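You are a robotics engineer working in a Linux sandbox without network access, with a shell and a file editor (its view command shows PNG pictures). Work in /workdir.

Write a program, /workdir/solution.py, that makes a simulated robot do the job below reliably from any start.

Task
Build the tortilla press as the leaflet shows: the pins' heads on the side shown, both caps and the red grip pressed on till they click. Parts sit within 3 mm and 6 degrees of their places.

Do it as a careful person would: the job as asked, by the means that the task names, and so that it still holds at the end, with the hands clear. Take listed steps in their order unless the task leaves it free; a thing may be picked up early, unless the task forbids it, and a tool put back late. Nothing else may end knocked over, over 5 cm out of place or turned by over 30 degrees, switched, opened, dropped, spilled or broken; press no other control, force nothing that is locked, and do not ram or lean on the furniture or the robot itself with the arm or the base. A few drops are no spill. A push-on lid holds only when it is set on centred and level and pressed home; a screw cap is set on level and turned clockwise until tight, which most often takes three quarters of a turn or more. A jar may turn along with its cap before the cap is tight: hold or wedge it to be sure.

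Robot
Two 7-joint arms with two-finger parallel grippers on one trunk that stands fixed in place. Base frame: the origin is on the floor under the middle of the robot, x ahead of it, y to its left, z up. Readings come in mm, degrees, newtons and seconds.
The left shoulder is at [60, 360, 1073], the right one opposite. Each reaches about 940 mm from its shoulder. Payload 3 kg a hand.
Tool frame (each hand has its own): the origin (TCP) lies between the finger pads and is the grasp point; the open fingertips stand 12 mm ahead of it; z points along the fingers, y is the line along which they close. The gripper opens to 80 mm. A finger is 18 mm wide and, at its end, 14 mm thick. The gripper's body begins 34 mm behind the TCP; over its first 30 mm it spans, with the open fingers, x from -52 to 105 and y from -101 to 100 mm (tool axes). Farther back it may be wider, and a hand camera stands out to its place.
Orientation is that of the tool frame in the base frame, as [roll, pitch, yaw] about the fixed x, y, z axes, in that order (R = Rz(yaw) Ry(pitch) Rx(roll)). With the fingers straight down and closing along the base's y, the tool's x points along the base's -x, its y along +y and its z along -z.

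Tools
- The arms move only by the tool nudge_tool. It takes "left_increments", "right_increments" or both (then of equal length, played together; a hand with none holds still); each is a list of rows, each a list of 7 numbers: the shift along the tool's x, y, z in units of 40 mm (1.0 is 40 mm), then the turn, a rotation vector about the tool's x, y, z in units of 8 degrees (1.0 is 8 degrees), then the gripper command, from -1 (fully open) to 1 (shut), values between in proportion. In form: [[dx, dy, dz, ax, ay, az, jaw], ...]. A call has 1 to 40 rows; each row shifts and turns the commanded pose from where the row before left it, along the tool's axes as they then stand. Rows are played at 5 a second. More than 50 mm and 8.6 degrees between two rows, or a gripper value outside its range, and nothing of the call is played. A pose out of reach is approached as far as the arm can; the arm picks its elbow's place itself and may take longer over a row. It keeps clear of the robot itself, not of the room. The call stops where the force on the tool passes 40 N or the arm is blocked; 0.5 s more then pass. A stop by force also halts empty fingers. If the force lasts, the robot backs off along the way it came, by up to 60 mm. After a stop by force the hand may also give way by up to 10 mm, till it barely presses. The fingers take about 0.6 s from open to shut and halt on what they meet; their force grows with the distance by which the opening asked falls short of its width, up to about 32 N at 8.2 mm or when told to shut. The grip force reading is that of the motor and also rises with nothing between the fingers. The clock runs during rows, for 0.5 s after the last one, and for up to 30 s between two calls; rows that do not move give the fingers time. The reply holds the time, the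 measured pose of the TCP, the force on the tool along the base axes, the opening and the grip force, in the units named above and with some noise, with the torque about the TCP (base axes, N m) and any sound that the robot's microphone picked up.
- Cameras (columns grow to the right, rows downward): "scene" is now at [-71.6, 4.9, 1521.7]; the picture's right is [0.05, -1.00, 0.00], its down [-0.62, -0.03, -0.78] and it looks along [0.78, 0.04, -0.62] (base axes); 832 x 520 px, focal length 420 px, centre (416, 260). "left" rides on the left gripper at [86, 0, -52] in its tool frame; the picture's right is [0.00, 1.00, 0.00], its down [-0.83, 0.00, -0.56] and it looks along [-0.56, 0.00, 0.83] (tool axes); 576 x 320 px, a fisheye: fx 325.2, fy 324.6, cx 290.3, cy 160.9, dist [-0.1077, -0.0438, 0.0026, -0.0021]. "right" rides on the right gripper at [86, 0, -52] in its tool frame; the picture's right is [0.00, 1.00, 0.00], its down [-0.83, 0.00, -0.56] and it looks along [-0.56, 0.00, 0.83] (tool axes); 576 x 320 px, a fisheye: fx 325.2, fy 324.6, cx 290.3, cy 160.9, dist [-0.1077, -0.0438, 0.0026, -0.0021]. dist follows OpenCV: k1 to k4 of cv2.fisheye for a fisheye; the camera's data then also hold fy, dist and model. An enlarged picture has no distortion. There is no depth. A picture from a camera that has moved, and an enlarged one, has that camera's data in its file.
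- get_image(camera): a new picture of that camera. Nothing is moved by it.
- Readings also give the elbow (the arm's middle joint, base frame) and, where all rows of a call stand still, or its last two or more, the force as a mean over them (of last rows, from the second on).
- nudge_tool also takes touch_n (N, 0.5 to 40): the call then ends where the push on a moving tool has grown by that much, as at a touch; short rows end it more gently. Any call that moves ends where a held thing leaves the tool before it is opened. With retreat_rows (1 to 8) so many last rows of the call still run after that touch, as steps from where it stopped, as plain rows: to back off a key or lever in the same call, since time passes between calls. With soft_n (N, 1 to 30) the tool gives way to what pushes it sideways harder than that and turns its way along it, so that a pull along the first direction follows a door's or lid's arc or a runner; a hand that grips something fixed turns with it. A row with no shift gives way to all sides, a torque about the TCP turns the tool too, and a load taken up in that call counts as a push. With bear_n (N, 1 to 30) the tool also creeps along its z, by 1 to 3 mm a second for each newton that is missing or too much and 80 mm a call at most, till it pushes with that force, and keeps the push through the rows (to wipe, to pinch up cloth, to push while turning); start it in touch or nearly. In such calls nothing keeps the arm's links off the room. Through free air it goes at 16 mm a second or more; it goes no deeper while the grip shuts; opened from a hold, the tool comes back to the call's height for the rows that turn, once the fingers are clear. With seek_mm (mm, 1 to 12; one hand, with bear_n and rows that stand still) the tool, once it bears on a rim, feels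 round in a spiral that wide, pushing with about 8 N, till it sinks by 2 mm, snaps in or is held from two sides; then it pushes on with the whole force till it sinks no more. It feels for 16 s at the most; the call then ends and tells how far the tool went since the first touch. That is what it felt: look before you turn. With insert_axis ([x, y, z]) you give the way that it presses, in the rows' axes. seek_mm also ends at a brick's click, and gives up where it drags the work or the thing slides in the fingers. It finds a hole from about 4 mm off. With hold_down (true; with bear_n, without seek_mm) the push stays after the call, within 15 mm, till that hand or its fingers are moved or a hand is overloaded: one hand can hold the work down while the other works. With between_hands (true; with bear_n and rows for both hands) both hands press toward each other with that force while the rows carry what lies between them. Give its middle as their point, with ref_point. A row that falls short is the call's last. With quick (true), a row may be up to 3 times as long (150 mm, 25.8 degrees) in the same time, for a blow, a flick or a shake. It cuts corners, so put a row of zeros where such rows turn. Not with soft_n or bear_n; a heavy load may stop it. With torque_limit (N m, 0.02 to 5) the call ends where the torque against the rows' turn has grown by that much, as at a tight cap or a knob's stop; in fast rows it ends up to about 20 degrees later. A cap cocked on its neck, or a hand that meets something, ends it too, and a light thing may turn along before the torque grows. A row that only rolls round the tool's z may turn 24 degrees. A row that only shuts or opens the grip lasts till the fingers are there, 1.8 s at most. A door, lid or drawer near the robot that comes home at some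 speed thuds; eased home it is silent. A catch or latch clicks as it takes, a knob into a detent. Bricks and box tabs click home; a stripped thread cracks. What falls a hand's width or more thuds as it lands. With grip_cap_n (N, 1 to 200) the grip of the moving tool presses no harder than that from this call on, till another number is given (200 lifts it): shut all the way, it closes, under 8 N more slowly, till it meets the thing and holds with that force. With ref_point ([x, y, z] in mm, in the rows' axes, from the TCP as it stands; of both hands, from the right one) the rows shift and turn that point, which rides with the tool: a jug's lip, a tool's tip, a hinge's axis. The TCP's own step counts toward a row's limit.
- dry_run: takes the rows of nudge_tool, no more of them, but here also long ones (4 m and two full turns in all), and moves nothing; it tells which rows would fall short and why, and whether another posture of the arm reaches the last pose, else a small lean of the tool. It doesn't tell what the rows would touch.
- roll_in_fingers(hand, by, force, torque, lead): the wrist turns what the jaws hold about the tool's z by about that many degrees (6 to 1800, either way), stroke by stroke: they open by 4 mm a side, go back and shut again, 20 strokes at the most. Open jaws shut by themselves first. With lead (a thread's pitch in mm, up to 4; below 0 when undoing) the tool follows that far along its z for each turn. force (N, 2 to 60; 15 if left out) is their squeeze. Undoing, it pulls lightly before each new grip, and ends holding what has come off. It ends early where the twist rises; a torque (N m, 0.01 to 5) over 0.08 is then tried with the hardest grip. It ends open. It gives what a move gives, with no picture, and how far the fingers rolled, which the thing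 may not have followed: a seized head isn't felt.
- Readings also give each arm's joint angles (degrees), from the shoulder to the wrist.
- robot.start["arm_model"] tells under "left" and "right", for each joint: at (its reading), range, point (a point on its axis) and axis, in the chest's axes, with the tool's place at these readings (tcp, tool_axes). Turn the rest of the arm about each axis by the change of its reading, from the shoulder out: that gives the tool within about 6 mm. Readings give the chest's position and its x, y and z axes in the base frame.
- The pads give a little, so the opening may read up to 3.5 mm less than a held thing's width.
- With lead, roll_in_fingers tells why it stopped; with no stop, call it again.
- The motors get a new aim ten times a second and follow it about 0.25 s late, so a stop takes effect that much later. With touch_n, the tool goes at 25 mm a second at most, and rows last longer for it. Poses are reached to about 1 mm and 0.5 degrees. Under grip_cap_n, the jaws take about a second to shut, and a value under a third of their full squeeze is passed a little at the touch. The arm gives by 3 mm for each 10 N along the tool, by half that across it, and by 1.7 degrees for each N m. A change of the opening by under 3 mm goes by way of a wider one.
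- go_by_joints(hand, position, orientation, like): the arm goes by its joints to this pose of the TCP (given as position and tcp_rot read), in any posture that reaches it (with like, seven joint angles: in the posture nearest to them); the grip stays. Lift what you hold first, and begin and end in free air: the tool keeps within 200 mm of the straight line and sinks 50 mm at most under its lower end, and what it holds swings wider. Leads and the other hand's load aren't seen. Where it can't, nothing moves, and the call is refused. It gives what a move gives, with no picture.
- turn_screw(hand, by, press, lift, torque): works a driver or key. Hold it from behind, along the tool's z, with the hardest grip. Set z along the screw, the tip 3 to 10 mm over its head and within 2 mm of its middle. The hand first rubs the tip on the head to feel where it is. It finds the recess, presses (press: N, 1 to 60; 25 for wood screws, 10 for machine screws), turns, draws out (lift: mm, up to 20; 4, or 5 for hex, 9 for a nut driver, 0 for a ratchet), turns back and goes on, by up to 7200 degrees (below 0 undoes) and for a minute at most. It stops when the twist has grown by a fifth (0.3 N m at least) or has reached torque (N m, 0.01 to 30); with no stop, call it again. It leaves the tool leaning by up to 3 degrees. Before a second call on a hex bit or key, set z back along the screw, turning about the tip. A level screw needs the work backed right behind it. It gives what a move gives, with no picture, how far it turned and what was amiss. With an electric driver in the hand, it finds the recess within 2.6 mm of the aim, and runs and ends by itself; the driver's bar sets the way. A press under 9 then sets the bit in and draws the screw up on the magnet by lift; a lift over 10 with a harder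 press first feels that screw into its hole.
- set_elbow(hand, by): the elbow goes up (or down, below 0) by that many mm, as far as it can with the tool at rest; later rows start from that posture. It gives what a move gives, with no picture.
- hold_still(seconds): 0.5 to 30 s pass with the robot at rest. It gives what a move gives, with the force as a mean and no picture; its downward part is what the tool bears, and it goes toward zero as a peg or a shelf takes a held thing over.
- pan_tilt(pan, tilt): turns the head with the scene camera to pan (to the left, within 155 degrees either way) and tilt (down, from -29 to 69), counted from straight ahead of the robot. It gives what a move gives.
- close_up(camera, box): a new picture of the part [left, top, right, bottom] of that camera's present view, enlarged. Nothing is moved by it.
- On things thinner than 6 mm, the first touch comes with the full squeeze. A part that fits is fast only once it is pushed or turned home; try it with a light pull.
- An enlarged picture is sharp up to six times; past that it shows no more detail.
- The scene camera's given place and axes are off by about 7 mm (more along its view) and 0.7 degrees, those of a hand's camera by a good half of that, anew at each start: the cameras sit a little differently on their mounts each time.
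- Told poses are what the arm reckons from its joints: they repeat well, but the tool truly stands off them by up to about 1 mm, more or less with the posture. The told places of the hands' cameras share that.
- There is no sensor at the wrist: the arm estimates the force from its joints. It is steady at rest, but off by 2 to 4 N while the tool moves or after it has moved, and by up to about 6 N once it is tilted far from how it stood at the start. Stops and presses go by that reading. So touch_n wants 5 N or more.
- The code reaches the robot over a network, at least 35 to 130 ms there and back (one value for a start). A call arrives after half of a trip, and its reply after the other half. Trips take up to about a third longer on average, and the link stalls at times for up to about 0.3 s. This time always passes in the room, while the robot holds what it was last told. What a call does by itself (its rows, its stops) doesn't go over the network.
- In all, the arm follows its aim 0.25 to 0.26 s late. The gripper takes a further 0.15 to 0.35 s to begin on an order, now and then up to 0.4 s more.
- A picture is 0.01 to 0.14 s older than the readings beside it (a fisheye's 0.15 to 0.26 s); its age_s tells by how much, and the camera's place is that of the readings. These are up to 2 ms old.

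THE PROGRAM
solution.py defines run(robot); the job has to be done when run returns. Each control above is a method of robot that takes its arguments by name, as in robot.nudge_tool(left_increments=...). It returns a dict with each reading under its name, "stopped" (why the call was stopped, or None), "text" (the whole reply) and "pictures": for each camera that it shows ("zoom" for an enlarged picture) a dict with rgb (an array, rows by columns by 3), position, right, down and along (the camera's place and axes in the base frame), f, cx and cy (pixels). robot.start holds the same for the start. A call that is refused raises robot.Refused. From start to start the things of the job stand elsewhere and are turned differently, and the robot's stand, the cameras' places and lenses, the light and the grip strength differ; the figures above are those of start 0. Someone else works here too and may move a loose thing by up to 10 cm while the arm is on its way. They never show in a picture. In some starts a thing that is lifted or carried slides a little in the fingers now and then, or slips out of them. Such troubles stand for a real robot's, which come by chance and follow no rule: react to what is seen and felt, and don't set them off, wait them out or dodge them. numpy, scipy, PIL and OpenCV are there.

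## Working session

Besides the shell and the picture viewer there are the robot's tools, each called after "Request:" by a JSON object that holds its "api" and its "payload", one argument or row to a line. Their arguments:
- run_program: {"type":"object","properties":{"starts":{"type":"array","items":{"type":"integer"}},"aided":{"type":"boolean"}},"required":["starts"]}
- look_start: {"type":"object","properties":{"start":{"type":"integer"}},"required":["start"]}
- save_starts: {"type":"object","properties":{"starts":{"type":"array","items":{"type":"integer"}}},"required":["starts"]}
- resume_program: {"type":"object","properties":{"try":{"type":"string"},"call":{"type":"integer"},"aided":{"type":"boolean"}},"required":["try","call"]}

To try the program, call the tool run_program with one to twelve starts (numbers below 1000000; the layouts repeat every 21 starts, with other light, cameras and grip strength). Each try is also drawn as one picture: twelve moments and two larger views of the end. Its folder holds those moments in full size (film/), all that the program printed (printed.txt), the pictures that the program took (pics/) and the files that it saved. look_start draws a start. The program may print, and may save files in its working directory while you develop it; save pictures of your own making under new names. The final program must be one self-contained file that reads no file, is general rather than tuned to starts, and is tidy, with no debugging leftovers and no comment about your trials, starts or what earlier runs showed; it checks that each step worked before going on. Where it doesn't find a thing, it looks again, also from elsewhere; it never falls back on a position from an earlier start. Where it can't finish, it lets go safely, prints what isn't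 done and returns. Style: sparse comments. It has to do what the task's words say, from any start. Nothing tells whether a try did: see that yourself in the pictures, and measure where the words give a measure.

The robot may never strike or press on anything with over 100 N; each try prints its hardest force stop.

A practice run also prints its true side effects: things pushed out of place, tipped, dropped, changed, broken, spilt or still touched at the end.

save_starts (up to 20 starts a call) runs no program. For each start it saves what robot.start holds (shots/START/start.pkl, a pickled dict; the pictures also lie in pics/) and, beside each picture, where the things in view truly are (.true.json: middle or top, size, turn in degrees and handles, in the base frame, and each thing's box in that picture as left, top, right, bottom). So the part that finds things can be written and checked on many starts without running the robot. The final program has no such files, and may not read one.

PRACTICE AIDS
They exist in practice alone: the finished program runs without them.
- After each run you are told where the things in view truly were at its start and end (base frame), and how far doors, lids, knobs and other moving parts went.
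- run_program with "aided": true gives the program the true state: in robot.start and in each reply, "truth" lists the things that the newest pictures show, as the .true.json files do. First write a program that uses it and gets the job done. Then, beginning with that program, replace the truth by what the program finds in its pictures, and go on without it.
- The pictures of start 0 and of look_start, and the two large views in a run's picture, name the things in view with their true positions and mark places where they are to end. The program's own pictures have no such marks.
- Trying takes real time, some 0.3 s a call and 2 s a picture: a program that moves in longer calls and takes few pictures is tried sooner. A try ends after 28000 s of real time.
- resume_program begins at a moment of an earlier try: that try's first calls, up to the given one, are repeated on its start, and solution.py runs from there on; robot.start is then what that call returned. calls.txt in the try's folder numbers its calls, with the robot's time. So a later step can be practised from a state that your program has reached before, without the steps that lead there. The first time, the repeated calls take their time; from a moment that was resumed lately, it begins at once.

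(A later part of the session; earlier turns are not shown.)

```bash
cd /workdir; cat lg.sh mk.sh hook.py dev.py build.py; ./lg.sh 043_start7 1 80 200
```

```text
#!/bin/bash
# usage: lg.sh run from to [width]
awk -v a=$2 -v b=$3 '{ if (match($0,/^\[[0-9]+/)) n=substr($0,2,RLENGTH-1)+0; if (n>=a && n<=b) print }' runs/$1*/printed.txt | grep -v "^Setback\|^\.\.\.\." | sed -e 's/(right hand)//; s/(left hand)//; s/the force on the tool changed by as much as was asked.*/TOUCH/; s/the force on the tool changed by as mu/TOUCH/; s/  */ /g; s/{.touch_n.: \([0-9]*\)}/t\1/' | cut -c1-${4:-170}
#!/bin/bash
python3 build.py dev.py; sed -i 's/in_a_row < 9:/in_a_row < 7:/' solution.py
rng = np.random.default_rng(int(abs(robot.start['pictures']['scene']['rgb'][::7, ::7].astype(int).sum())) if 'robot' in globals() else int(DEV['start']['pictures']['scene']['rgb'][::7, ::7].astype(int).sum()))
ODDS = eval(open('/workdir/odds.cfg').read())
DROPS = {s: int(rng.random() < ODDS.get(s, 0) % 1) + int(ODDS.get(s, 0)) for s in SEATS}
say('DROPS', DROPS)
_f2 = Body.follow
def follow2(self, arm, path):
    seat = next((s for s in SEATS if s not in J.fitted), None)
    t = arm.load
    if t is not None and DROPS.get(seat) and seat.endswith(t.kind) and len(path) > 9 and traceback.extract_stack()[-3].name in ('line_up', 'fit_cap'):
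        c = [apply(inv(J.base.pose) @ T @ t.local, t.shape.centre) for T in path]
        over = [i for i, p in enumerate(c) if abs(p[0]) < 135 and abs(p[1]) < (140 if t.kind == 'plate' else 85) and i > 0]
        if over:
            i = over[rng.integers(len(over))]; DROPS[seat] -= 1
            self.play({arm: path[:i + 1]}, 0)
            say('DROP', seat, c[i])
            self.set_jaws(arm, min(80, arm.opening + 8)); self.set_jaws(arm, 0); DEV['dropped'] = t
            raise Setback('dropped ' + seat)
    return _f2(self, arm, path)
Body.follow = follow2
_loc = Worker.locate
def loc2(self, thing, *a, **k):
    shot = _loc(self, thing, *a, **k)
    t = DEV.pop('dropped', None) if thing is self.base else None
    if t is not None:
        arm = self.left if self.base.pose[1, 3] > 0 else self.right
        wide = self.body.shoot(arm, apply(self.base.pose, self.base.shape.corners * 1.6))
        L = [x for x in DEV['truth'] if x['name'].split()[-1] == t.kind]
        say('LANDED', t.kind, [(apply(inv(self.base.pose), np.array(x['centre'], float)).round(), x['yaw'], x['tilt']) for x in L], 'found', None if t.local is None else apply(inv(self.base.pose) @ t.pose, t.shape.centre))
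        pickle.dump(dict(snap=snapshot(self), thing=self.room.things.index(t), truth=DEV['truth'], opening=arm.opening, hand=arm.pose,
                         shot=(wide.rgb, wide.f, wide.centre, wide.pose, wide.grey)), open(f"drop_{t.kind}_{DEV['n']}.pkl", 'wb'))
    return shot
Worker.locate = loc2
import os, pickle, time, traceback, re
np.set_printoptions(precision=1, suppress=True, linewidth=200)
DEV = dict(n=0, job=None, fits=[], truth={}, depth=0, t=0)
def say(*a): print(f"[{DEV['n']} {DEV['t']:.0f}s]", *a, flush=True)
def pp(T): return f"{T[:3,3]} r{turn_of(T)}"
_call = Body.call
def call(self, name, **k):
    DEV['n'] += 1
    before = [(a.joints, a.pose) for a in self.arms]
    r = _call(self, name, **k)
    DEV['reply'] = r
    if name == 'nudge_tool': DEV.setdefault('moves', []).append((DEV['n'], before, k, [(a.joints, a.pose) for a in self.arms], r['stopped']))
    DEV['t'] = r.get('t', DEV['t'])
    if r.get('truth'):
        DEV['truth'] = r['truth']
        if name in ('close_up', 'get_image') and len(r['truth']) > 7: DEV['seen'] = dict(enumerate(r['truth']))
    extra = [l for l in r['text'].split('\n') if not re.match(r'(t|left_|right_|chest|head pan|stops so|left joints|right joints)', l) or re.match('th', l)]
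    if name == 'nudge_tool':
        arms = [a for a in self.arms if a.side + '_increments' in k]
        o = {x: v for x, v in k.items() if 'increments' not in x}
        extra = [e for e in extra if not e.startswith('stopped in')]
        if (o and 'grip_cap_n' not in o) or extra or r['stopped'] or DEV.get('loud') or any(norm(a.force) > 8 for a in arms):
            say('  nudge', len(k[arms[0].side + '_increments']), o or '', *[f"{a.side[0]} {a.pose[:3,3]} F{a.force} w{a.opening:.1f}" for a in arms], (r['stopped'] or '')[:70], *extra)
    elif name == 'go_by_joints':
        i = k['hand'] == 'right'; say('  ', name, before[i][0], 'like', np.array(k['like']), 'got', self.arms[i].joints, *extra)
    elif name not in ('close_up', 'get_image'): say('  ', name, *extra)
    return r
Body.call = call
_init = Shot.__init__
def init(self, *a, **k):
    _init(self, *a, **k); self.n = DEV['n']
Shot.__init__ = init
_fit = fit
def name_of(shape): return next((k for k, v in SHAPES.items() if v is shape), 'fingers')
def overlay(shot, shape, T, cover):
    im = shot.rgb.copy(); p, n, w = shot.edges(shape, T, cover, 500)
    if len(p):
        for q, a in zip(shot.project(apply(T, p)), w): cv2.circle(im, tuple(np.round(q * 8).astype(int)), 6, (0, 255, 0) if a == 1 else (0, 160, 255), -1, cv2.LINE_AA, 3)
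    return im
def fit(shots, shape, T, sigmas, reach, axes=np.eye(3), prior=None, pivot=None, cover=lambda T: ()):
    U, s = _fit(shots, shape, T, sigmas, reach, axes, prior, pivot, cover)
    if shots[0].size[0] < 1000:
        DEV['fits'].append(dict(shots=[dict(n=h.n, f=h.f, centre=h.centre, pose=h.pose, grey=h.grey, screen=[('hand' if a is HAND else 'knuckle' if a is KNUCKLE else name_of(a), a.lo, b) for a, b in h.screen]) for h in shots],
                                kind=name_of(shape), T=T, U=U, support=s, sigmas=sigmas, reach=reach, axes=axes, prior=prior, pivot=pivot, cover=[(name_of(a), b) for a, b in cover(U)]))
        if traceback.extract_stack()[-2].name != 'settle':
            say('  fit', traceback.extract_stack()[-2].name, name_of(shape), [h.n for h in shots], f'{s:.2f}', 'moved', (U - T)[:3, 3] @ axes, turn_of(U @ inv(T)) @ axes)
    return U, s
def truth_of(thing):
    c = apply(thing.pose, thing.shape.centre)
    L = [t for t in DEV['truth'] if t['name'].split()[-1] == thing.kind]
    if not L: return ''
    t = min(L, key=lambda t: norm(np.array(t['centre']) - c)); return f"err {c - t['centre']} yaw {wrap(yaw_of(thing.pose) - t['yaw'], 90):.0f} tilt {t['tilt']}"
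_match = Room.match
def match(self, shot, thing, *a, **k):
    T, m = _match(self, shot, thing, *a, **k)
    if shot.size[0] < 1000: say('  match', thing.kind, f'{m:.2f}', (T - a[0])[:3, 3], turn_of(T @ inv(a[0])))
    return T, m
Room.match = match
def traced(cls, name, after=None):
    f = getattr(cls, name)
    def g(self, *a, **k):
        say(name, *[getattr(x, 'side', getattr(x, 'kind', x)) for x in a if isinstance(x, (Arm, Thing, str, int, float))])
        r = f(self, *a, **k)
        if after: after(self, r, *a)
        return r
    setattr(cls, name, g)
def things(self, *a):
    say('   top', round(self.room.top, 1), 'front', self.room.front, 'right', self.room.right)
    for t in self.room.things: say('   ', t.kind, 'LOST' if t.local is None else f'{t.pose[:3,3]} {yaw_of(t.pose):.0f} {truth_of(t)}')
traced(Worker, 'first_look', things); traced(Worker, 'overview', things)
traced(Worker, 'inspect', lambda s, r, arm, t, *a: say('   ->', t.pose[:3, 3], f'{yaw_of(t.pose):.1f}', truth_of(t)))
traced(Worker, 'pick', lambda s, r, arm, t, *a: say('   holds', t.kind, f'w {arm.opening}', t.local[:3, 3], 'joints', arm.joints))
traced(Builder, 'sight', lambda s, r, arm, seat: say('   in base', pp(inv(SEATS[seat][0]) @ inv(s.base.pose) @ arm.load.pose), truth_of(arm.load), '| base', truth_of(s.base)))
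traced(Builder, 'measure', lambda s, r, shot, t, seat: say('   error', seat, r, *s.error(t, seat), truth_of(t), '| base', truth_of(s.base)))
for n in ('put_down', 'slide_base', 'locate', 'let_go', 'free_hands', 'look_about'): traced(Worker, n)
for n in ('make_room', 'draw_out', 'draw_rest', 'slide_in', 'back_pin', 'straighten', 'review', 'butt_lever', 'correct'): traced(Builder, n)
_press = Builder.press
def press(self, *a):
    say('press'); DEV['loud'] = 0; r = _press(self, *a); DEV['loud'] = 0; return r
Builder.press = press
_follow = Body.follow
def follow(self, arm, path):
    try: return _follow(self, arm, path)
    finally:
        q = arm.posture(path[-1])
        g = DEV['job'].plan.link_gap(arm, arm.joints) if DEV['job'].room.right else 99
        if q is None or norm(arm.elbow(q) - arm.elbow(arm.joints)) > 110 or g < 15: say('   DRIFT', arm.side, arm.joints, 'planned', q, f'gap {g:.0f}')
Body.follow = follow
_sb = Setback.__init__
def sb(self, *a):
    _sb(self, *a); say('SETBACK', *a); DEV.setdefault('sb', []).append((DEV['n'], *a))
Setback.__init__ = sb
def snapshot(J):
    R = J.room; idx = lambda t: None if t is None else R.things.index(t)
    return dict(n=DEV['n'], start=DEV['start'], room=(R.top, R.front, R.right), scene=J.body.scene, scene_error=J.body.scene_error,
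                things=[(t.local, getattr(t.carrier, 'side', 'base') if t.carrier else None) for t in R.things],
                arms=[(a.mount, a.asked, idx(a.load), a.width) for a in J.body.arms], fitted={k: idx(t) for k, t in J.fitted.items()})
def restore(J, S):
    R = J.room; R.top, R.front, R.right = S['room']; J.body.scene, J.body.scene_error = S['scene'], S['scene_error']
    for t, (l, c) in zip(R.things, S['things']): t.local, t.carrier = l, c and getattr(J, c)
    for a, (m, k, l, w) in zip(J.body.arms, S['arms']): a.mount, a.asked, a.load, a.width = m, k, None if l is None else R.things[l], w
    J.fitted = {k: R.things[i] for k, i in S['fitted'].items()}
_step = Builder.step
def step(self, seat):
    if seat == DEV.get('until'): raise KeyboardInterrupt
    say('STEP', seat, f'cpu {time.process_time():.0f}')
    pickle.dump(snapshot(self), open(f"ck_{seat.replace(' ', '_')}_{DEV['n']}.pkl", 'wb'))
    return _step(self, seat)
Builder.step = step
def guarded(cls, name):
    f = getattr(cls, name)
    def g(self, *a):
        try: return f(self, *a)
        except Setback: raise
        except Exception as e:
            print(traceback.format_exc()); DEV.setdefault('sb', []).append((DEV['n'], 'BUG ' + repr(e))); raise
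    setattr(cls, name, g)
for c, n in ((Builder, 'step'), (Builder, 'review'), (Worker, 'first_look'), (Worker, 'overview'), (Worker, 'free_hands')): guarded(c, n)
def true_errors(J):
    out = []
    try:
        T = {}
        for t in DEV.get('seen', {}).values(): T.setdefault(t['name'].split()[-1], []).append(np.array(t['centre'], float))
        B = level(*T['base'][0][:2], 915, yaw_of(J.base.pose))
        for seat, thing in J.fitted.items():
            c = apply(SEATS[seat][0], thing.shape.centre)
            e = min((apply(inv(B), p) - c for p in T[thing.kind]), key=norm)
            out.append(f"{seat[0]}{seat.split()[-1][0]} {norm(e[:2]):.1f}")
    except Exception as e: out.append(repr(e))
    return ' '.join(out)
def run(robot):
    cfg = open('/workdir/dev.cfg').read().split('\n') if os.path.exists('/workdir/dev.cfg') else ['', '']
    DEV['until'] = cfg[1]
    if cfg[0] and 'arm_model' not in robot.start or cfg[0] and robot.start.get('t', 1) > 0:
        
        def when(p):
            n = p[:-4].split('_')[-1]
            return abs(float(next(l.split()[1] for l in open(os.path.dirname(p) + '/calls.txt') if l.split()[0] == n)) - robot.start['t'])
        S = pickle.load(open(min(cfg[0].split(), key=when), 'rb')); robot.start = S['start']; DEV['n'] = S['n']
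        J = Builder(robot); restore(J, S); J.ready = True; J.body.call('hold_still', seconds=0.5)
    else: J = Builder(robot)
    DEV['start'] = robot.start; DEV['job'] = J
    if os.path.exists('/workdir/hook.py'): globals()['J'] = J; exec(open('/workdir/hook.py').read(), globals())
    try: J.build()
    except KeyboardInterrupt: say('until')
    except Exception: print(traceback.format_exc()[-500:])
    pickle.dump(DEV['fits'], open('fits.pkl', 'wb')); pickle.dump((robot.start['arm_model'], DEV.get('moves')), open('moves.pkl', 'wb')); print(('.' * 199 + '\n') * 12); say('END', len(J.fitted), [f'{n} {s[:44]}' for n, s in DEV.get('sb', []) if 'left the tool' not in s], true_errors(J), f'cpu {time.process_time():.0f}')
import glob,sys
s=''.join(open(f).read() for f in sorted(glob.glob('/workdir/src/[a-h]_*.py')))
for extra in sys.argv[1:]: s+='\n\n'+open(extra).read()
open('/workdir/solution.py','w').write(s)
compile(s,'solution.py','exec')
[2 4s] pan_tilt
[3 4s] fit calibrate fingers [3] 0.98 moved [ 1. 0.3 -0.5] [-0.5 0.1 0.2]
[4 4s] fit calibrate fingers [4] 0.98 moved [ 0.2 0.1 -0.1] [-0.3 -0.1 0. ]
[8 4s] locate base
[9 13s] inspect left base 25 3
[10 13s] match base 0.77 [ 0.2 -3.1 -1. ] [ 0. 0.2 -0.4]
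[10 13s] match base 0.58 [ 0.1 -3.1 -0.3] [ 0.2 -0. -0.3]
[12 13s] -> [795.6 14.5 914.1] -0.7 err [-0.3 -0.6 0.3] yaw 0 tilt 0
[12 13s] top 914.1 front 502.0 right -458.0
[12 13s] leaflet [788.3 360.6 915.6] 0 err [ 6. 0.1 -0.1] yaw 0 tilt 0
[12 13s] base [795.6 14.5 914.1] -1 err [-0.3 -0.6 0.3] yaw 0 tilt 0
[12 13s] plate [656.8 247.5 914.4] 104 err [-0.1 0.3 -0.6] yaw -0 tilt 0
[12 13s] block [596.6 439.5 929.2] -129 err [ 1.6 2.5 -0.8] yaw 0 tilt 0
[12 13s] lever [ 788.5 -124.5 925.1] 6 err [-2.5 -0.5 -0.9] yaw -0 tilt 90
[12 13s] grip [ 580.8 -146.8 928.1] -1 err [-1.2 -0.8 -0.9] yaw -1 tilt 90
[12 13s] rest [ 806.5 -264.2 914.1] 78 err [-3.1 0.4 -0.4] yaw 0 tilt 0
[12 13s] cap [ 558.2 -354.9 923.6] -77 err [-2.8 -0.9 -0.4] yaw 3 tilt 90
[12 13s] cap [ 654. -294.5 923.6] -61 err [-3. -0.5 -0.4] yaw 3 tilt 90
[12 13s] pin [ 832.8 -268.5 928.9] 76 err [-5.3 0.2 -1.1] yaw -2 tilt 90
[12 13s] pin [ 778.6 -257.1 928.8] 79 err [-4.4 0.5 -1.2] yaw 1 tilt 90
[12 13s] STEP plate cpu 8
[12 13s] pick left plate
[13 24s] inspect left plate 14
[14 24s] match plate 0.86 [ 0.2 -1.4 -0. ] [-0. -0.1 -0.1]
[15 24s] -> [656.9 246.3 914.4] 103.8 err [-0.1 -0.9 -0.6] yaw -0 tilt 0
[16 28s] inspect left plate 5
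[17 28s] match plate 0.90 [0. 0. 0.2] [-0.2 -0.1 -0. ]
[18 28s] -> [656.9 246.4 914.7] 103.8 err [-0.1 -0.7 -0.3] yaw -0 tilt 0
[21 35s] nudge 11 t8 l [655.7 252.2 949.2] F[-1.1 -0.8 0.4] w48.0 
[24 40s] holds plate w 32.0 [-13.1 -0.1 32.3] joints [ 7.4 18.5 6.1 108.2 -14.9 59.5 -54.6]
[24 40s] slide_in left plate 1.5 -2.5
[25 46s] DROP plate [-116.9 18.9 148. ]
[27 49s] SETBACK dropped plate
[27 49s] free_hands
[27 49s] SETBACK the plate has slipped out of the hand
[27 49s] let_go left
[30 58s] overview
[34 58s] top 914.1 front 502.0 right -458.0
[34 58s] leaflet [788.3 360.6 915.6] 0 
[34 58s] base [794.4 14.6 914.1] -1 err [-1.7 -0.6 0.3] yaw 0 tilt 0
[34 58s] plate LOST
[34 58s] block [596.6 439.5 929.2] -129 err [ 1.6 2.5 -0.8] yaw 0 tilt 0
[34 58s] lever [ 788.5 -124.5 925.1] 6 err [-2.5 -0.5 -0.9] yaw -0 tilt 90
[34 58s] grip [ 580.8 -146.8 928.1] -1 err [-1.2 -0.8 -0.9] yaw -1 tilt 90
[34 58s] rest [ 806.5 -264.2 914.1] 78 
[34 58s] cap [ 558.2 -354.9 923.6] -77 err [-2.8 -0.9 -0.4] yaw 3 tilt 90
[34 58s] cap [ 654. -294.5 923.6] -61 err [-3. -0.5 -0.4] yaw 3 tilt 90
[34 58s] pin [ 832.8 -268.5 928.9] 76 err [-5.3 0.2 -1.1] yaw -2 tilt 90
[34 58s] pin [ 778.6 -257.1 928.8] 79 err [-4.4 0.5 -1.2] yaw 1 tilt 90
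[34 58s] STEP plate cpu 91
< truncated lines 240-737 >
...-2.3 -1.5]
[63 350s] fit match_propped plate [63] 0.15 moved [ 8.6 -0.6 0.1] [ 0. 0. -0.3]
[63 350s] match plate 0.12 [-2.8 4.2 1.4] [2.8 1. 2.5]
[63 350s] fit match_propped plate [63] 0.17 moved [-3.6 -0.6 -0. ] [-0. -0. 1.2]
[63 350s] match plate 0.13 [ 1.7 0.3 -0. ] [-0. 0. 0.3]
[63 350s] fit match_propped plate [63] 0.26 moved [10.3 4.7 0. ] [-0. 0. -2.]
[63 350s] match plate 0.24 [4.1 7.5 1.6] [ 3.5 0.5 -2.3]
[63 350s] fit match_propped plate [63] 0.20 moved [ 3.7 10.9 0. ] [-0.1 0.1 -3. ]
[63 350s] match plate 0.20 [6.6 4.2 1.2] [ 4.7 -0.8 -2.6]
[63 350s] fit match_propped plate [63] 0.14 moved [3.4 2.3 0. ] [-0. -0. 2.6]
[63 350s] match plate 0.17 [2.6 4.4 0. ] [-0. 0. 0.2]
[63 350s] match plate 0.33 [34.9 -1.2 -0.1] [-0.1 -0.2 7.1]
[63 350s] match plate 0.25 [67.2 51.2 -0.3] [ 0.1 0. -101.2]
[63 350s] match plate 0.24 [54.6 12. -0.4] [ 0. -0.1 -175.8]
[63 350s] match plate 0.29 [-49.3 -35.7 -0.1] [-0. -0.1 73.5]
[63 350s] fit match_propped plate [63] 0.54 moved [5.1 7.5 0.7] [5.2 0.7 5.9]
[63 350s] match plate 0.53 [-0.6 -0.5 0.8] [0.6 0.8 0.5]
[63 350s] fit match_propped plate [63] 0.42 moved [13.2 13. -3.2] [ 8.2 -5.7 2. ]
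[63 350s] match plate 0.35 [ 5.2 4.6 -3.7] [1. 0.7 0.7]
[63 350s] fit match_propped plate [63] 0.26 moved [0.6 2.6 2.5] [ 4.5 -6.8 -3.6]
[63 350s] match plate 0.25 [ 6.2 0.9 -4.5] [ 1.8 -4.1 -2.6]
[63 350s] fit match_propped plate [63] 0.29 moved [ 6.5 4. -1.5] [-1.6 -2.6 -2. ]
[63 350s] match plate 0.23 [-1.7 -0.5 0.7] [0. 0.2 0.7]
[63 350s] fit match_propped plate [63] 0.25 moved [13.1 -2.8 -3.5] [ 3. -5.1 -5.3]
[63 350s] match plate 0.31 [13.3 4. -5.6] [ 3.1 -6.1 -6.9]
[63 350s] fit match_propped plate [63] 0.40 moved [-5.7 2.2 -1.4] [-5. 3.5 2.3]
[63 350s] match plate 0.33 [ 1.1 0.7 -0.9] [-0.1 -0. 0. ]
[63 350s] fit match_propped plate [63] 0.55 moved [15.2 5.5 0.7] [ 7.6 2.7 -1.1]
[63 350s] match plate 0.55 [ 9.7 -2.3 4.2] [ 4.6 1.2 -0.6]
[63 350s] fit match_propped plate [63] 0.35 moved [11.8 8. 2.1] [ 7.1 -7.2 5.7]
[63 350s] match plate 0.47 [-9.1 -2.4 1.7] [ 0.8 -3.2 4.6]
[63 350s] fit match_propped plate [63] 0.33 moved [-1.7 -6.3 1.4] [-4.7 -0.9 -0. ]
[63 350s] match plate 0.32 [ 1.8 6.5 -0.4] [ 1.2 -1.8 -3.7]
[63 350s] fit match_propped plate [63] 0.25 moved [ 6.6 11.2 1.8] [ 9.4 -1.5 4.3]
[63 350s] match plate 0.36 [1.1 1.9 2.6] [3.6 1.1 2.3]
[63 350s] fit match_propped plate [63] 0.16 moved [-0.5 4.4 0.1] [-1.3 -2.7 2. ]
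[63 350s] match plate 0.27 [-2.5 1.2 0.1] [-2. -1.5 3.2]
[63 350s] fit match_propped plate [63] 0.27 moved [ 5.8 4.9 -3.1] [-1.9 0.8 -0.6]
[63 350s] match plate 0.29 [ 6.7 3.4 -3.5] [ 0.2 0.1 -0.3]
[63 350s] locate plate
[64 383s] inspect right plate 25 0.7
[65 383s] match plate 0.22 [18.1 5.6 4. ] [ 2.3 1.9 -16.5]
[65 383s] match plate 0.17 [18.5 38.2 1.7] [ 0.1 -0.2 -25.3]
[65 383s] fit match_propped plate [65] 0.38 moved [-0.8 -4.5 -0.6] [-0.6 0.7 -2.6]
[65 383s] match plate 0.34 [ 4.2 -6.8 -12.5] [-5.7 -5.6 0.1]
[65 383s] fit match_propped plate [65] 0.25 moved [8.3 3.5 0. ] [-0.3 -0.2 -2.9]
[65 383s] match plate 0.21 [ 0.5 0.3 -0.1] [-0.1 -0. -0.1]
[65 383s] fit match_propped plate [65] 0.30 moved [ 5.3 3.3 -0.2] [-0.2 -0.3 -2.1]
[65 383s] match plate 0.28 [ 1.7 -1.6 -3.9] [-2.6 -2.9 -0.3]
[65 383s] fit match_propped plate [65] 0.18 moved [ 8.3 -2.6 0.1] [ 0. -0.5 -0.2]
[65 383s] match plate 0.21 [ 7.3 -1.2 0.2] [-2.4 -2.9 0.4]
[65 383s] fit match_propped plate [65] 0.30 moved [ 5.6 0.7 -0.1] [0.7 1. 0.6]
[65 383s] match plate 0.26 [ 1.3 -0.3 -0.8] [ 1.1 -0.9 -1. ]
[65 383s] fit match_propped plate [65] 0.26 moved [-1.2 0.4 -0.1] [ 0.1 0.6 -4.5]
[65 383s] match plate 0.25 [ 3.3 0.3 -2.6] [-0. 2.8 -1. ]
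[65 383s] fit match_propped plate [65] 0.49 moved [ 9.1 -2.3 -0.9] [ 3.2 -5. -8.1]
[65 383s] match plate 0.39 [ 2.8 0.5 -2.1] [-0.5 0.2 0.2]
[65 383s] fit match_propped plate [65] 0.29 moved [ 8.1 12.1 -0.5] [ 3.1 -0.9 4.2]
[65 383s] match plate 0.28 [ 1.7 0.1 -1.1] [-0.3 0.1 0.1]
[65 383s] fit match_propped plate [65] 0.23 moved [4.2 4.3 5.5] [-3.2 -2.3 3.1]
[65 383s] match plate 0.24 [ 1.6 -0.7 3.8] [-2.1 -0.5 0.6]
[65 383s] fit match_propped plate [65] 0.20 moved [ 8.8 -0.3 -1.4] [1.1 1.2 1.4]
[65 383s] match plate 0.23 [1. 0. 1.8] [0.4 3.2 0.8]
[65 383s] fit match_propped plate [65] 0.40 moved [10.1 -9. -1.8] [-11.1 -3.6 -2.6]
[65 383s] match plate 0.32 [ 1.5 -1.1 -1.8] [-1.9 -1. 0.4]
[65 383s] fit match_propped plate [65] 0.30 moved [ 0.5 -0.3 8.2] [-3.7 -7.8 -1.7]
[65 383s] match plate 0.29 [-2.8 0.3 5.9] [ 0.2 1.6 -1.1]
[65 383s] SETBACK the plate is not where it was
[65 383s] free_hands
[66 402s] overview
[70 402s] top 914.1 front 502.0 right -458.0
[70 402s] leaflet [788.3 360.6 915.6] 0 
[70 402s] base [794.4 14.5 914.1] -1 err [-1.7 -0.7 0.3] yaw 0 tilt 0
[70 402s] plate LOST
[70 402s] block [596.6 439.5 929.2] -129 err [ 1.6 2.5 -0.8] yaw 0 tilt 0
[70 402s] lever [ 788.5 -124.5 925.1] 6 err [-2.5 -0.5 -0.9] yaw -0 tilt 90
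[70 402s] grip [ 580.8 -146.8 928.1] -1 err [-1.2 -0.8 -0.9] yaw -1 tilt 90
[70 402s] rest [ 806.5 -264.2 914.1] 78 
[70 402s] cap [ 558.2 -354.9 923.6] -77 err [-2.8 -0.9 -0.4] yaw 3 tilt 90
[70 402s] cap [ 654. -294.5 923.6] -61 err [-3. -0.5 -0.4] yaw 3 tilt 90
[70 402s] pin [ 832.8 -268.5 928.9] 76 err [-5.3 0.2 -1.1] yaw -2 tilt 90
[70 402s] pin [ 778.6 -257.1 928.8] 79 err [-4.4 0.5 -1.2] yaw 1 tilt 90
[70 402s] STEP plate cpu 476
[70 402s] look_about plate
[72 435s] fit match_propped plate [72] 0.26 moved [8.8 0.1 0.3] [ 0.2 -0.9 -0.1]
[72 435s] match plate 0.31 [ 7.5 0.1 -1.5] [1.5 0.4 0.3]
[72 435s] fit match_propped plate [72] 0.21 moved [16.5 4.3 0.1] [-0.1 -0. 3.6]
[72 435s] match plate 0.18 [2.8 1.7 0.6] [ 0.7 -1.2 0.8]
[72 435s] fit match_propped plate [72] 0.23 moved [ 0.1 -1.1 0.2] [ 0. -0.2 1.1]
[72 435s] match plate 0.24 [ 1.9 -0.1 2. ] [-0.2 0.7 -1.6]
[72 435s] fit match_propped plate [72] 0.25 moved [ 9.6 9.1 -0. ] [ 0.1 0.1 -3.3]
[72 435s] match plate 0.23 [ 5.9 2.1 -0.4] [ 1.4 -2.1 -1.6]
[72 435s] fit match_propped plate [72] 0.48 moved [ 8.7 -1. 0.1] [ 0.3 0. -2.8]
[72 435s] match plate 0.44 [2.1 0.4 2.6] [ 2.3 -0.3 -0.6]
[72 435s] fit match_propped plate [72] 0.22 moved [ 5.6 -6.1 0.1] [-0.1 -0.2 3.4]
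[72 435s] match plate 0.17 [-3. -1.4 1.6] [-2.9 0.3 -1.7]
[72 435s] fit match_propped plate [72] 0.27 moved [5.6 4.7 0. ] [-0.1 0. -2.9]
[72 435s] match plate 0.26 [-0.9 -1.2 0.2] [-0.3 -0.4 0.3]
[72 435s] fit match_propped plate [72] 0.22 moved [6.3 6.4 0.1] [-0.1 -0.1 0.9]
[72 435s] match plate 0.32 [13.6 6.2 3.7] [ 6.8 -7.5 -0. ]
[72 435s] fit match_propped plate [72] 0.28 moved [ 2.7 -5.4 0.2] [ 0.8 -0.2 -1.6]
[72 435s] match plate 0.25 [ 6. 3.3 -4.6] [ 1.2 -2.6 -2.5]
[72 435s] fit match_propped plate [72] 0.19 moved [15.8 -7.2 0.1] [-0. 0. -0.8]
[72 435s] match plate 0.18 [ 4.5 2.4 -0.2] [1.5 0.4 0.1]
[72 435s] fit match_propped plate [72] 0.26 moved [ 6.7 3.9 -0. ] [-0. 0.1 2.9]
[72 435s] match plate 0.28 [8.3 7.8 3.5] [ 4.6 -4.9 0.2]
[72 435s] fit match_propped plate [72] 0.12 moved [ 0.5 -0.6 0. ] [-0. 0. 0.5]
[72 435s] match plate 0.23 [-3.3 -4.4 -1.6] [-0. 0.9 1.7]
[72 435s] fit match_propped plate [72] 0.29 moved [ 1. -0.1 0.1] [ 0. -0.1 -3.2]
[72 435s] match plate 0.25 [ 0.4 0.3 -0.2] [ 0.1 -1.1 -0.7]
[72 435s] fit match_propped plate [72] 0.28 moved [-1.8 3.2 -0.1] [ 0.6 -0.3 0.3]
[72 435s] match plate 0.24 [ 4.3 3. -3.6] [ 3.1 -0.8 2.9]
[72 435s] fit match_propped plate [72] 0.28 moved [8.3 7.7 0.1] [ 0.2 0.8 -0. ]
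[72 435s] match plate 0.23 [0. 0.3 0.3] [0.5 0.4 0.3]
[72 435s] fit match_propped plate [72] 0.23 moved [12.2 -5. -0.1] [-0. -0. -1.2]
[72 435s] match plate 0.19 [-0.7 4.4 -2.2] [ 2.6 -0.4 0.6]
[72 435s] fit match_propped plate [72] 0.21 moved [10.6 0.4 0.1] [ 0.4 -0. -2.4]
[72 435s] match plate 0.19 [-5.5 -0.3 3.1] [3.8 1.5 1.7]
[72 435s] fit match_propped plate [72] 0.20 moved [10.7 3.4 0.2] [ 0.3 -0.7 1.1]
[72 435s] match plate 0.14 [-2.6 -0.6 2. ] [0.7 0.1 0.3]
[72 435s] fit match_propped plate [72] 0.20 moved [2.4 2.9 0. ] [-0.1 -0. 2.8]
[72 435s] match plate 0.26 [2. 4. 0.] [-0. 0. -0.3]
[72 435s] fit match_propped plate [72] 0.29 moved [-0.2 -3.6 0.2] [ 0.2 -0.4 -3.9]
[72 435s] match plate 0.27 [-1.4 -0.1 3.3] [ 3.3 -0.4 0.4]
[72 435s] fit match_propped plate [72] 0.34 moved [1. 4.1 0. ] [-0. 0. -0.1]
[72 435s] match plate 0.21 [-2. 0.8 -0. ] [-0. -0. 2.7]
[72 435s] fit match_propped plate [72] 0.15 moved [11.2 -1.5 0. ] [-0. 0. 3.]
[72 435s] match plate 0.21 [-0.2 2. -0. ] [-0. -0. 1.5]
[72 435s] fit match_propped plate [72] 0.21 moved [-4.5 6.2 0. ] [ 0. -0. -4.8]
[72 435s] match plate 0.19 [1.1 1.8 2.1] [ 2.1 -0.8 -2.7]
[72 435s] fit match_propped plate [72] 0.28 moved [ 3.9 7.9 -0.2] [-0.1 0.1 1.8]
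[72 435s] match plate 0.27 [ 9.8 5.1 -2.6] [ 2.5 -0.5 -0.7]
[72 435s] fit match_propped plate [72] 0.25 moved [14.1 13.9 0.1] [-0.2 0.1 -2.3]
[72 435s] match plate 0.27 [11.8 4.2 7.9] [ 5.1 -2. -4. ]
[72 435s] fit match_propped plate [72] 0.18 moved [7. 2.6 0. ] [-0.1 0. 4.8]
[72 435s] match plate 0.16 [ 3.9 1.9 -2.7] [-1.2 1.7 -0.4]
[72 435s] fit match_propped plate [72] 0.22 moved [ 2. 0. -0.] [0. 0. 1.9]
[72 435s] match plate 0.12 [-0.4 -0.6 0.6] [-0.6 0.2 -1.9]
[72 435s] fit match_propped plate [72] 0.15 moved [15.3 0.7 0. ] [-0.1 0.1 5.4]
[72 435s] match plate 0.15 [4. 0.3 0.5] [-0.5 -1. -2.3]
[72 435s] fit match_propped plate [72] 0.26 moved [-3.4 2.8 -0. ] [ 0.1 -0.1 5.9]
[72 435s] match plate 0.23 [ 4.4 4.2 -1. ] [2. 0.9 0.2]
[72 435s] fit match_propped plate [72] 0.26 moved [13.3 -7.8 0. ] [-0.1 -0. 6.5]
[72 435s] match plate 0.20 [3.2 0.6 0.1] [ 0.3 -0.4 -1. ]
[72 435s] fit match_propped plate [72] 0.24 moved [ 6.1 6.6 -0. ] [ 0. 0. -3.4]
[72 435s] match plate 0.23 [7.5 1.8 0.1] [ 1.4 -3.3 -2.4]
[72 435s] fit match_propped plate [72] 0.19 moved [-12.1 -1.6 -0. ] [-0. -0.1 1.6]
[72 435s] match plate 0.13 [-0.8 -1.3 -0.1] [ 0. -0. 2.8]
[72 435s] fit match_propped plate [72] 0.15 moved [12.2 -3.9 0. ] [-0.1 0.1 -1.4]
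[72 435s] match plate 0.15 [-0.2 3.4 0.7] [0.8 0.8 2.4]
[72 435s] fit match_propped plate [72] 0.21 moved [ 2.4 -1.4 0. ] [ 0. -0. 1.1]
[72 435s] match plate 0.14 [ 3.1 -0. 0. ] [-0.2 -0.4 0.4]
[72 435s] fit match_propped plate [72] 0.22 moved [2.6 0.6 0. ] [-0. -0. -2.1]
[72 435s] match plate 0.17 [ 0.6 -0.1 0. ] [-0. -0. -0.1]
[72 435s] fit match_propped plate [72] 0.27 moved [4.5 0.3 0.1] [-0.1 -0.1 -1.7]
[72 435s] match plate 0.27 [7. 2.8 3.4] [ 5.6 -4.6 1.5]
[72 435s] match plate 0.31 [35.7 -1. -0.3] [-0.1 -0.1 7.5]
[72 435s] match plate 0.25 [31.4 46.6 -0.1] [ 0.2 0.1 -86.7]
[72 435s] match plate 0.22 [63.9 15.1 -0.5] [-0.1 0.3 96. ]
[72 435s] match plate 0.31 [53.8 56.2 -1. ] [ 0.8 1.6 97.4]
[72 435s] fit match_propped plate [72] 0.48 moved [6.7 7.8 0.7] [5.2 1. 6.2]
[72 435s] match plate 0.51 [-7.2 -2.2 2.2] [1.2 1.7 0.9]
[72 435s] fit match_propped plate [72] 0.22 moved [10. -1.3 1.1] [-1.9 -4. -2.7]
[72 435s] match plate 0.30 [ 1. 3.5 -2.5] [-0.2 -0.1 -0.5]
[72 435s] fit match_propped plate [72] 0.30 moved [ 5.9 3.9 -2.1] [-0.6 -4. 5.2]
[72 435s] match plate 0.30 [ 2. -0.3 -1.6] [-2.2 -0.7 -1.2]
[72 435s] fit match_propped plate [72] 0.23 moved [ 5.1 -1.1 -1.7] [ 0.9 -2.6 -0.9]
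[72 435s] match plate 0.30 [ 3.1 -3.1 -0.2] [ 4.6 -0. -4.5]
[72 435s] fit match_propped plate [72] 0.33 moved [-8.3 2.5 -1.8] [-3.7 1.9 6.1]
[72 435s] match plate 0.34 [ 0.2 0.2 -0.1] [1. 0.2 1. ]
[72 435s] fit match_propped plate [72] 0.40 moved [ 3.9 9.7 -11.7] [ 7.2 1.4 -2.9]
[72 435s] match plate 0.33 [ 0.8 1.4 -3. ] [-1.1 0.3 0.2]
[72 435s] fit match_propped plate [72] 0.53 moved [15.8 5.6 0.8] [ 7.4 3.7 -0.5]
[72 435s] match plate 0.54 [ 9.2 -3.1 5.2] [ 5.1 -0.4 -1.8]
[72 435s] fit match_propped plate [72] 0.34 moved [14.1 6.7 2.8] [ 5.7 -7.6 5.2]
[72 435s] match plate 0.45 [-7.4 0. -0.2] [-0.6 -2.7 5.3]
[72 435s] fit match_propped plate [72] 0.30 moved [10.5 13.2 0.4] [13.1 1.5 4.4]
[72 435s] match plate 0.39 [ 0.1 -1.5 4. ] [2.9 2.2 3. ]
[72 435s] fit match_propped plate [72] 0.41 moved [-2.4 -0.4 1.7] [-0.5 -2.5 -0.2]
[72 435s] match plate 0.32 [ 4. -0.8 2.9] [-0.1 -3.2 -0.1]
[72 435s] fit match_propped plate [72] 0.20 moved [10.4 7. -0.9] [ 1.4 -4. -0.8]
[72 435s] match plate 0.19 [-0.9 -3.8 1.7] [-0.5 -0.2 -0.7]
[72 435s] fit match_propped plate [72] 0.25 moved [-3.2 0.2 -1.2] [-2.3 -2.4 0.2]
[72 435s] match plate 0.29 [2.7 0.7 0.1] [ 0.2 -0.4 -1.7]
[72 435s] locate plate
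[73 468s] inspect right plate 25 0.7
[74 468s] match plate 0.22 [16.4 27.8 1.4] [ 1.1 -1.8 -7.3]
[74 468s] match plate 0.18 [21.6 36.9 -3.5] [ 0.8 -1.5 -26.7]
[74 468s] fit match_propped plate [74] 0.37 moved [ 0.9 -3.5 -0.7] [-0.8 0.9 -2.5]
[74 468s] match plate 0.34 [ 4.4 -6.3 -11.8] [-5.1 -6.1 0.1]
[74 468s] fit match_propped plate [74] 0.19 moved [ 4.5 3.2 -0.3] [0.1 0.9 1.8]
[74 468s] match plate 0.21 [-1.2 0.3 -0.5] [-0. 0.1 0.7]
[74 468s] fit match_propped plate [74] 0.20 moved [-2.7 -1.9 0.3] [ 0.2 -0.5 0.3]
[74 468s] match plate 0.19 [ 0.2 -1. -0.1] [-1.1 -2.4 0.3]
[74 468s] fit match_propped plate [74] 0.26 moved [10.8 6.7 -0.3] [-0.5 -0.1 -2.3]
[74 468s] match plate 0.30 [ 3.7 -7.1 -15.9] [-6. 0.4 -1. ]
[74 468s] fit match_propped plate [74] 0.25 moved [ 1.3 -1.8 0.1] [ 0.2 -0.4 0.6]
[74 468s] match plate 0.21 [1.4 0.1 0.6] [-0.3 0.2 0.1]
[74 468s] fit match_propped plate [74] 0.19 moved [-1.7 0.5 0.3] [ 0.2 -0.7 -2.7]
[74 468s] match plate 0.22 [ 1.8 0. -0.7] [ 1.9 -5. -1.5]
[74 468s] fit match_propped plate [74] 0.47 moved [11.9 0.2 -2. ] [ 4.3 -5.9 -8.6]
[74 468s] match plate 0.37 [ 5.8 2.1 -3.4] [ 0.5 0. -0.4]
[74 468s] fit match_propped plate [74] 0.19 moved [2.4 0.9 0.9] [1.8 3.7 2.5]
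[74 468s] match plate 0.23 [-3.5 1.3 1.8] [ 4.2 -1.9 3. ]
[74 468s] fit match_propped plate [74] 0.41 moved [ 5.6 -11.5 -1.7] [-13.7 -13.2 -2.6]
[74 468s] match plate 0.34 [ 4.6 -1.4 -4.8] [-2. -3.7 1.2]
[74 468s] fit match_propped plate [74] 0.27 moved [3.5 4.9 0.5] [ 0.2 -4.9 2.5]
[74 468s] match plate 0.28 [ 2.4 -0.8 0.2] [-1.1 -1.5 0.7]
[74 468s] fit match_propped plate [74] 0.23 moved [7.6 1.4 1.7] [ 2.1 8.7 -0.8]
[74 468s] match plate 0.19 [-1.5 -0.3 0.9] [-0.2 0.7 -0.3]
[74 468s] fit match_propped plate [74] 0.32 moved [ 15.2 -1.1 -12.3] [ 1.1 -13.6 -1. ]
[74 468s] match plate 0.29 [ 4.2 -0.9 -6. ] [ 0.4 -2.1 0. ]
[74 468s] SETBACK the plate is not where it was
[74 468s] free_hands
[75 488s] overview
[79 488s] top 914.1 front 502.0 right -458.0
[79 488s] leaflet [788.3 360.6 915.6] 0 
[79 488s] base [794.2 14.5 914.1] -1 err [-2. -0.6 0.3] yaw 0 tilt 0
[79 488s] plate LOST
[79 488s] block [596.6 439.5 929.2] -129 err [ 1.6 2.5 -0.8] yaw 0 tilt 0
[79 488s] lever [ 788.5 -124.5 925.1] 6 err [-2.5 -0.5 -0.9] yaw -0 tilt 90
[79 488s] grip [ 580.8 -146.8 928.1] -1 err [-1.2 -0.8 -0.9] yaw -1 tilt 90
[79 488s] rest [ 806.5 -264.2 914.1] 78 
[79 488s] cap [ 558.2 -354.9 923.6] -77 err [-2.8 -0.9 -0.4] yaw 3 tilt 90
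[79 488s] cap [ 654. -294.5 923.6] -61 err [-3. -0.5 -0.4] yaw 3 tilt 90
[79 488s] pin [ 832.8 -268.5 928.9] 76 err [-5.3 0.2 -1.1] yaw -2 tilt 90
[79 488s] pin [ 778.6 -257.1 928.8] 79 err [-4.4 0.5 -1.2] yaw 1 tilt 90
[79 488s] STEP plate cpu 581
[79 488s] look_about plate
```

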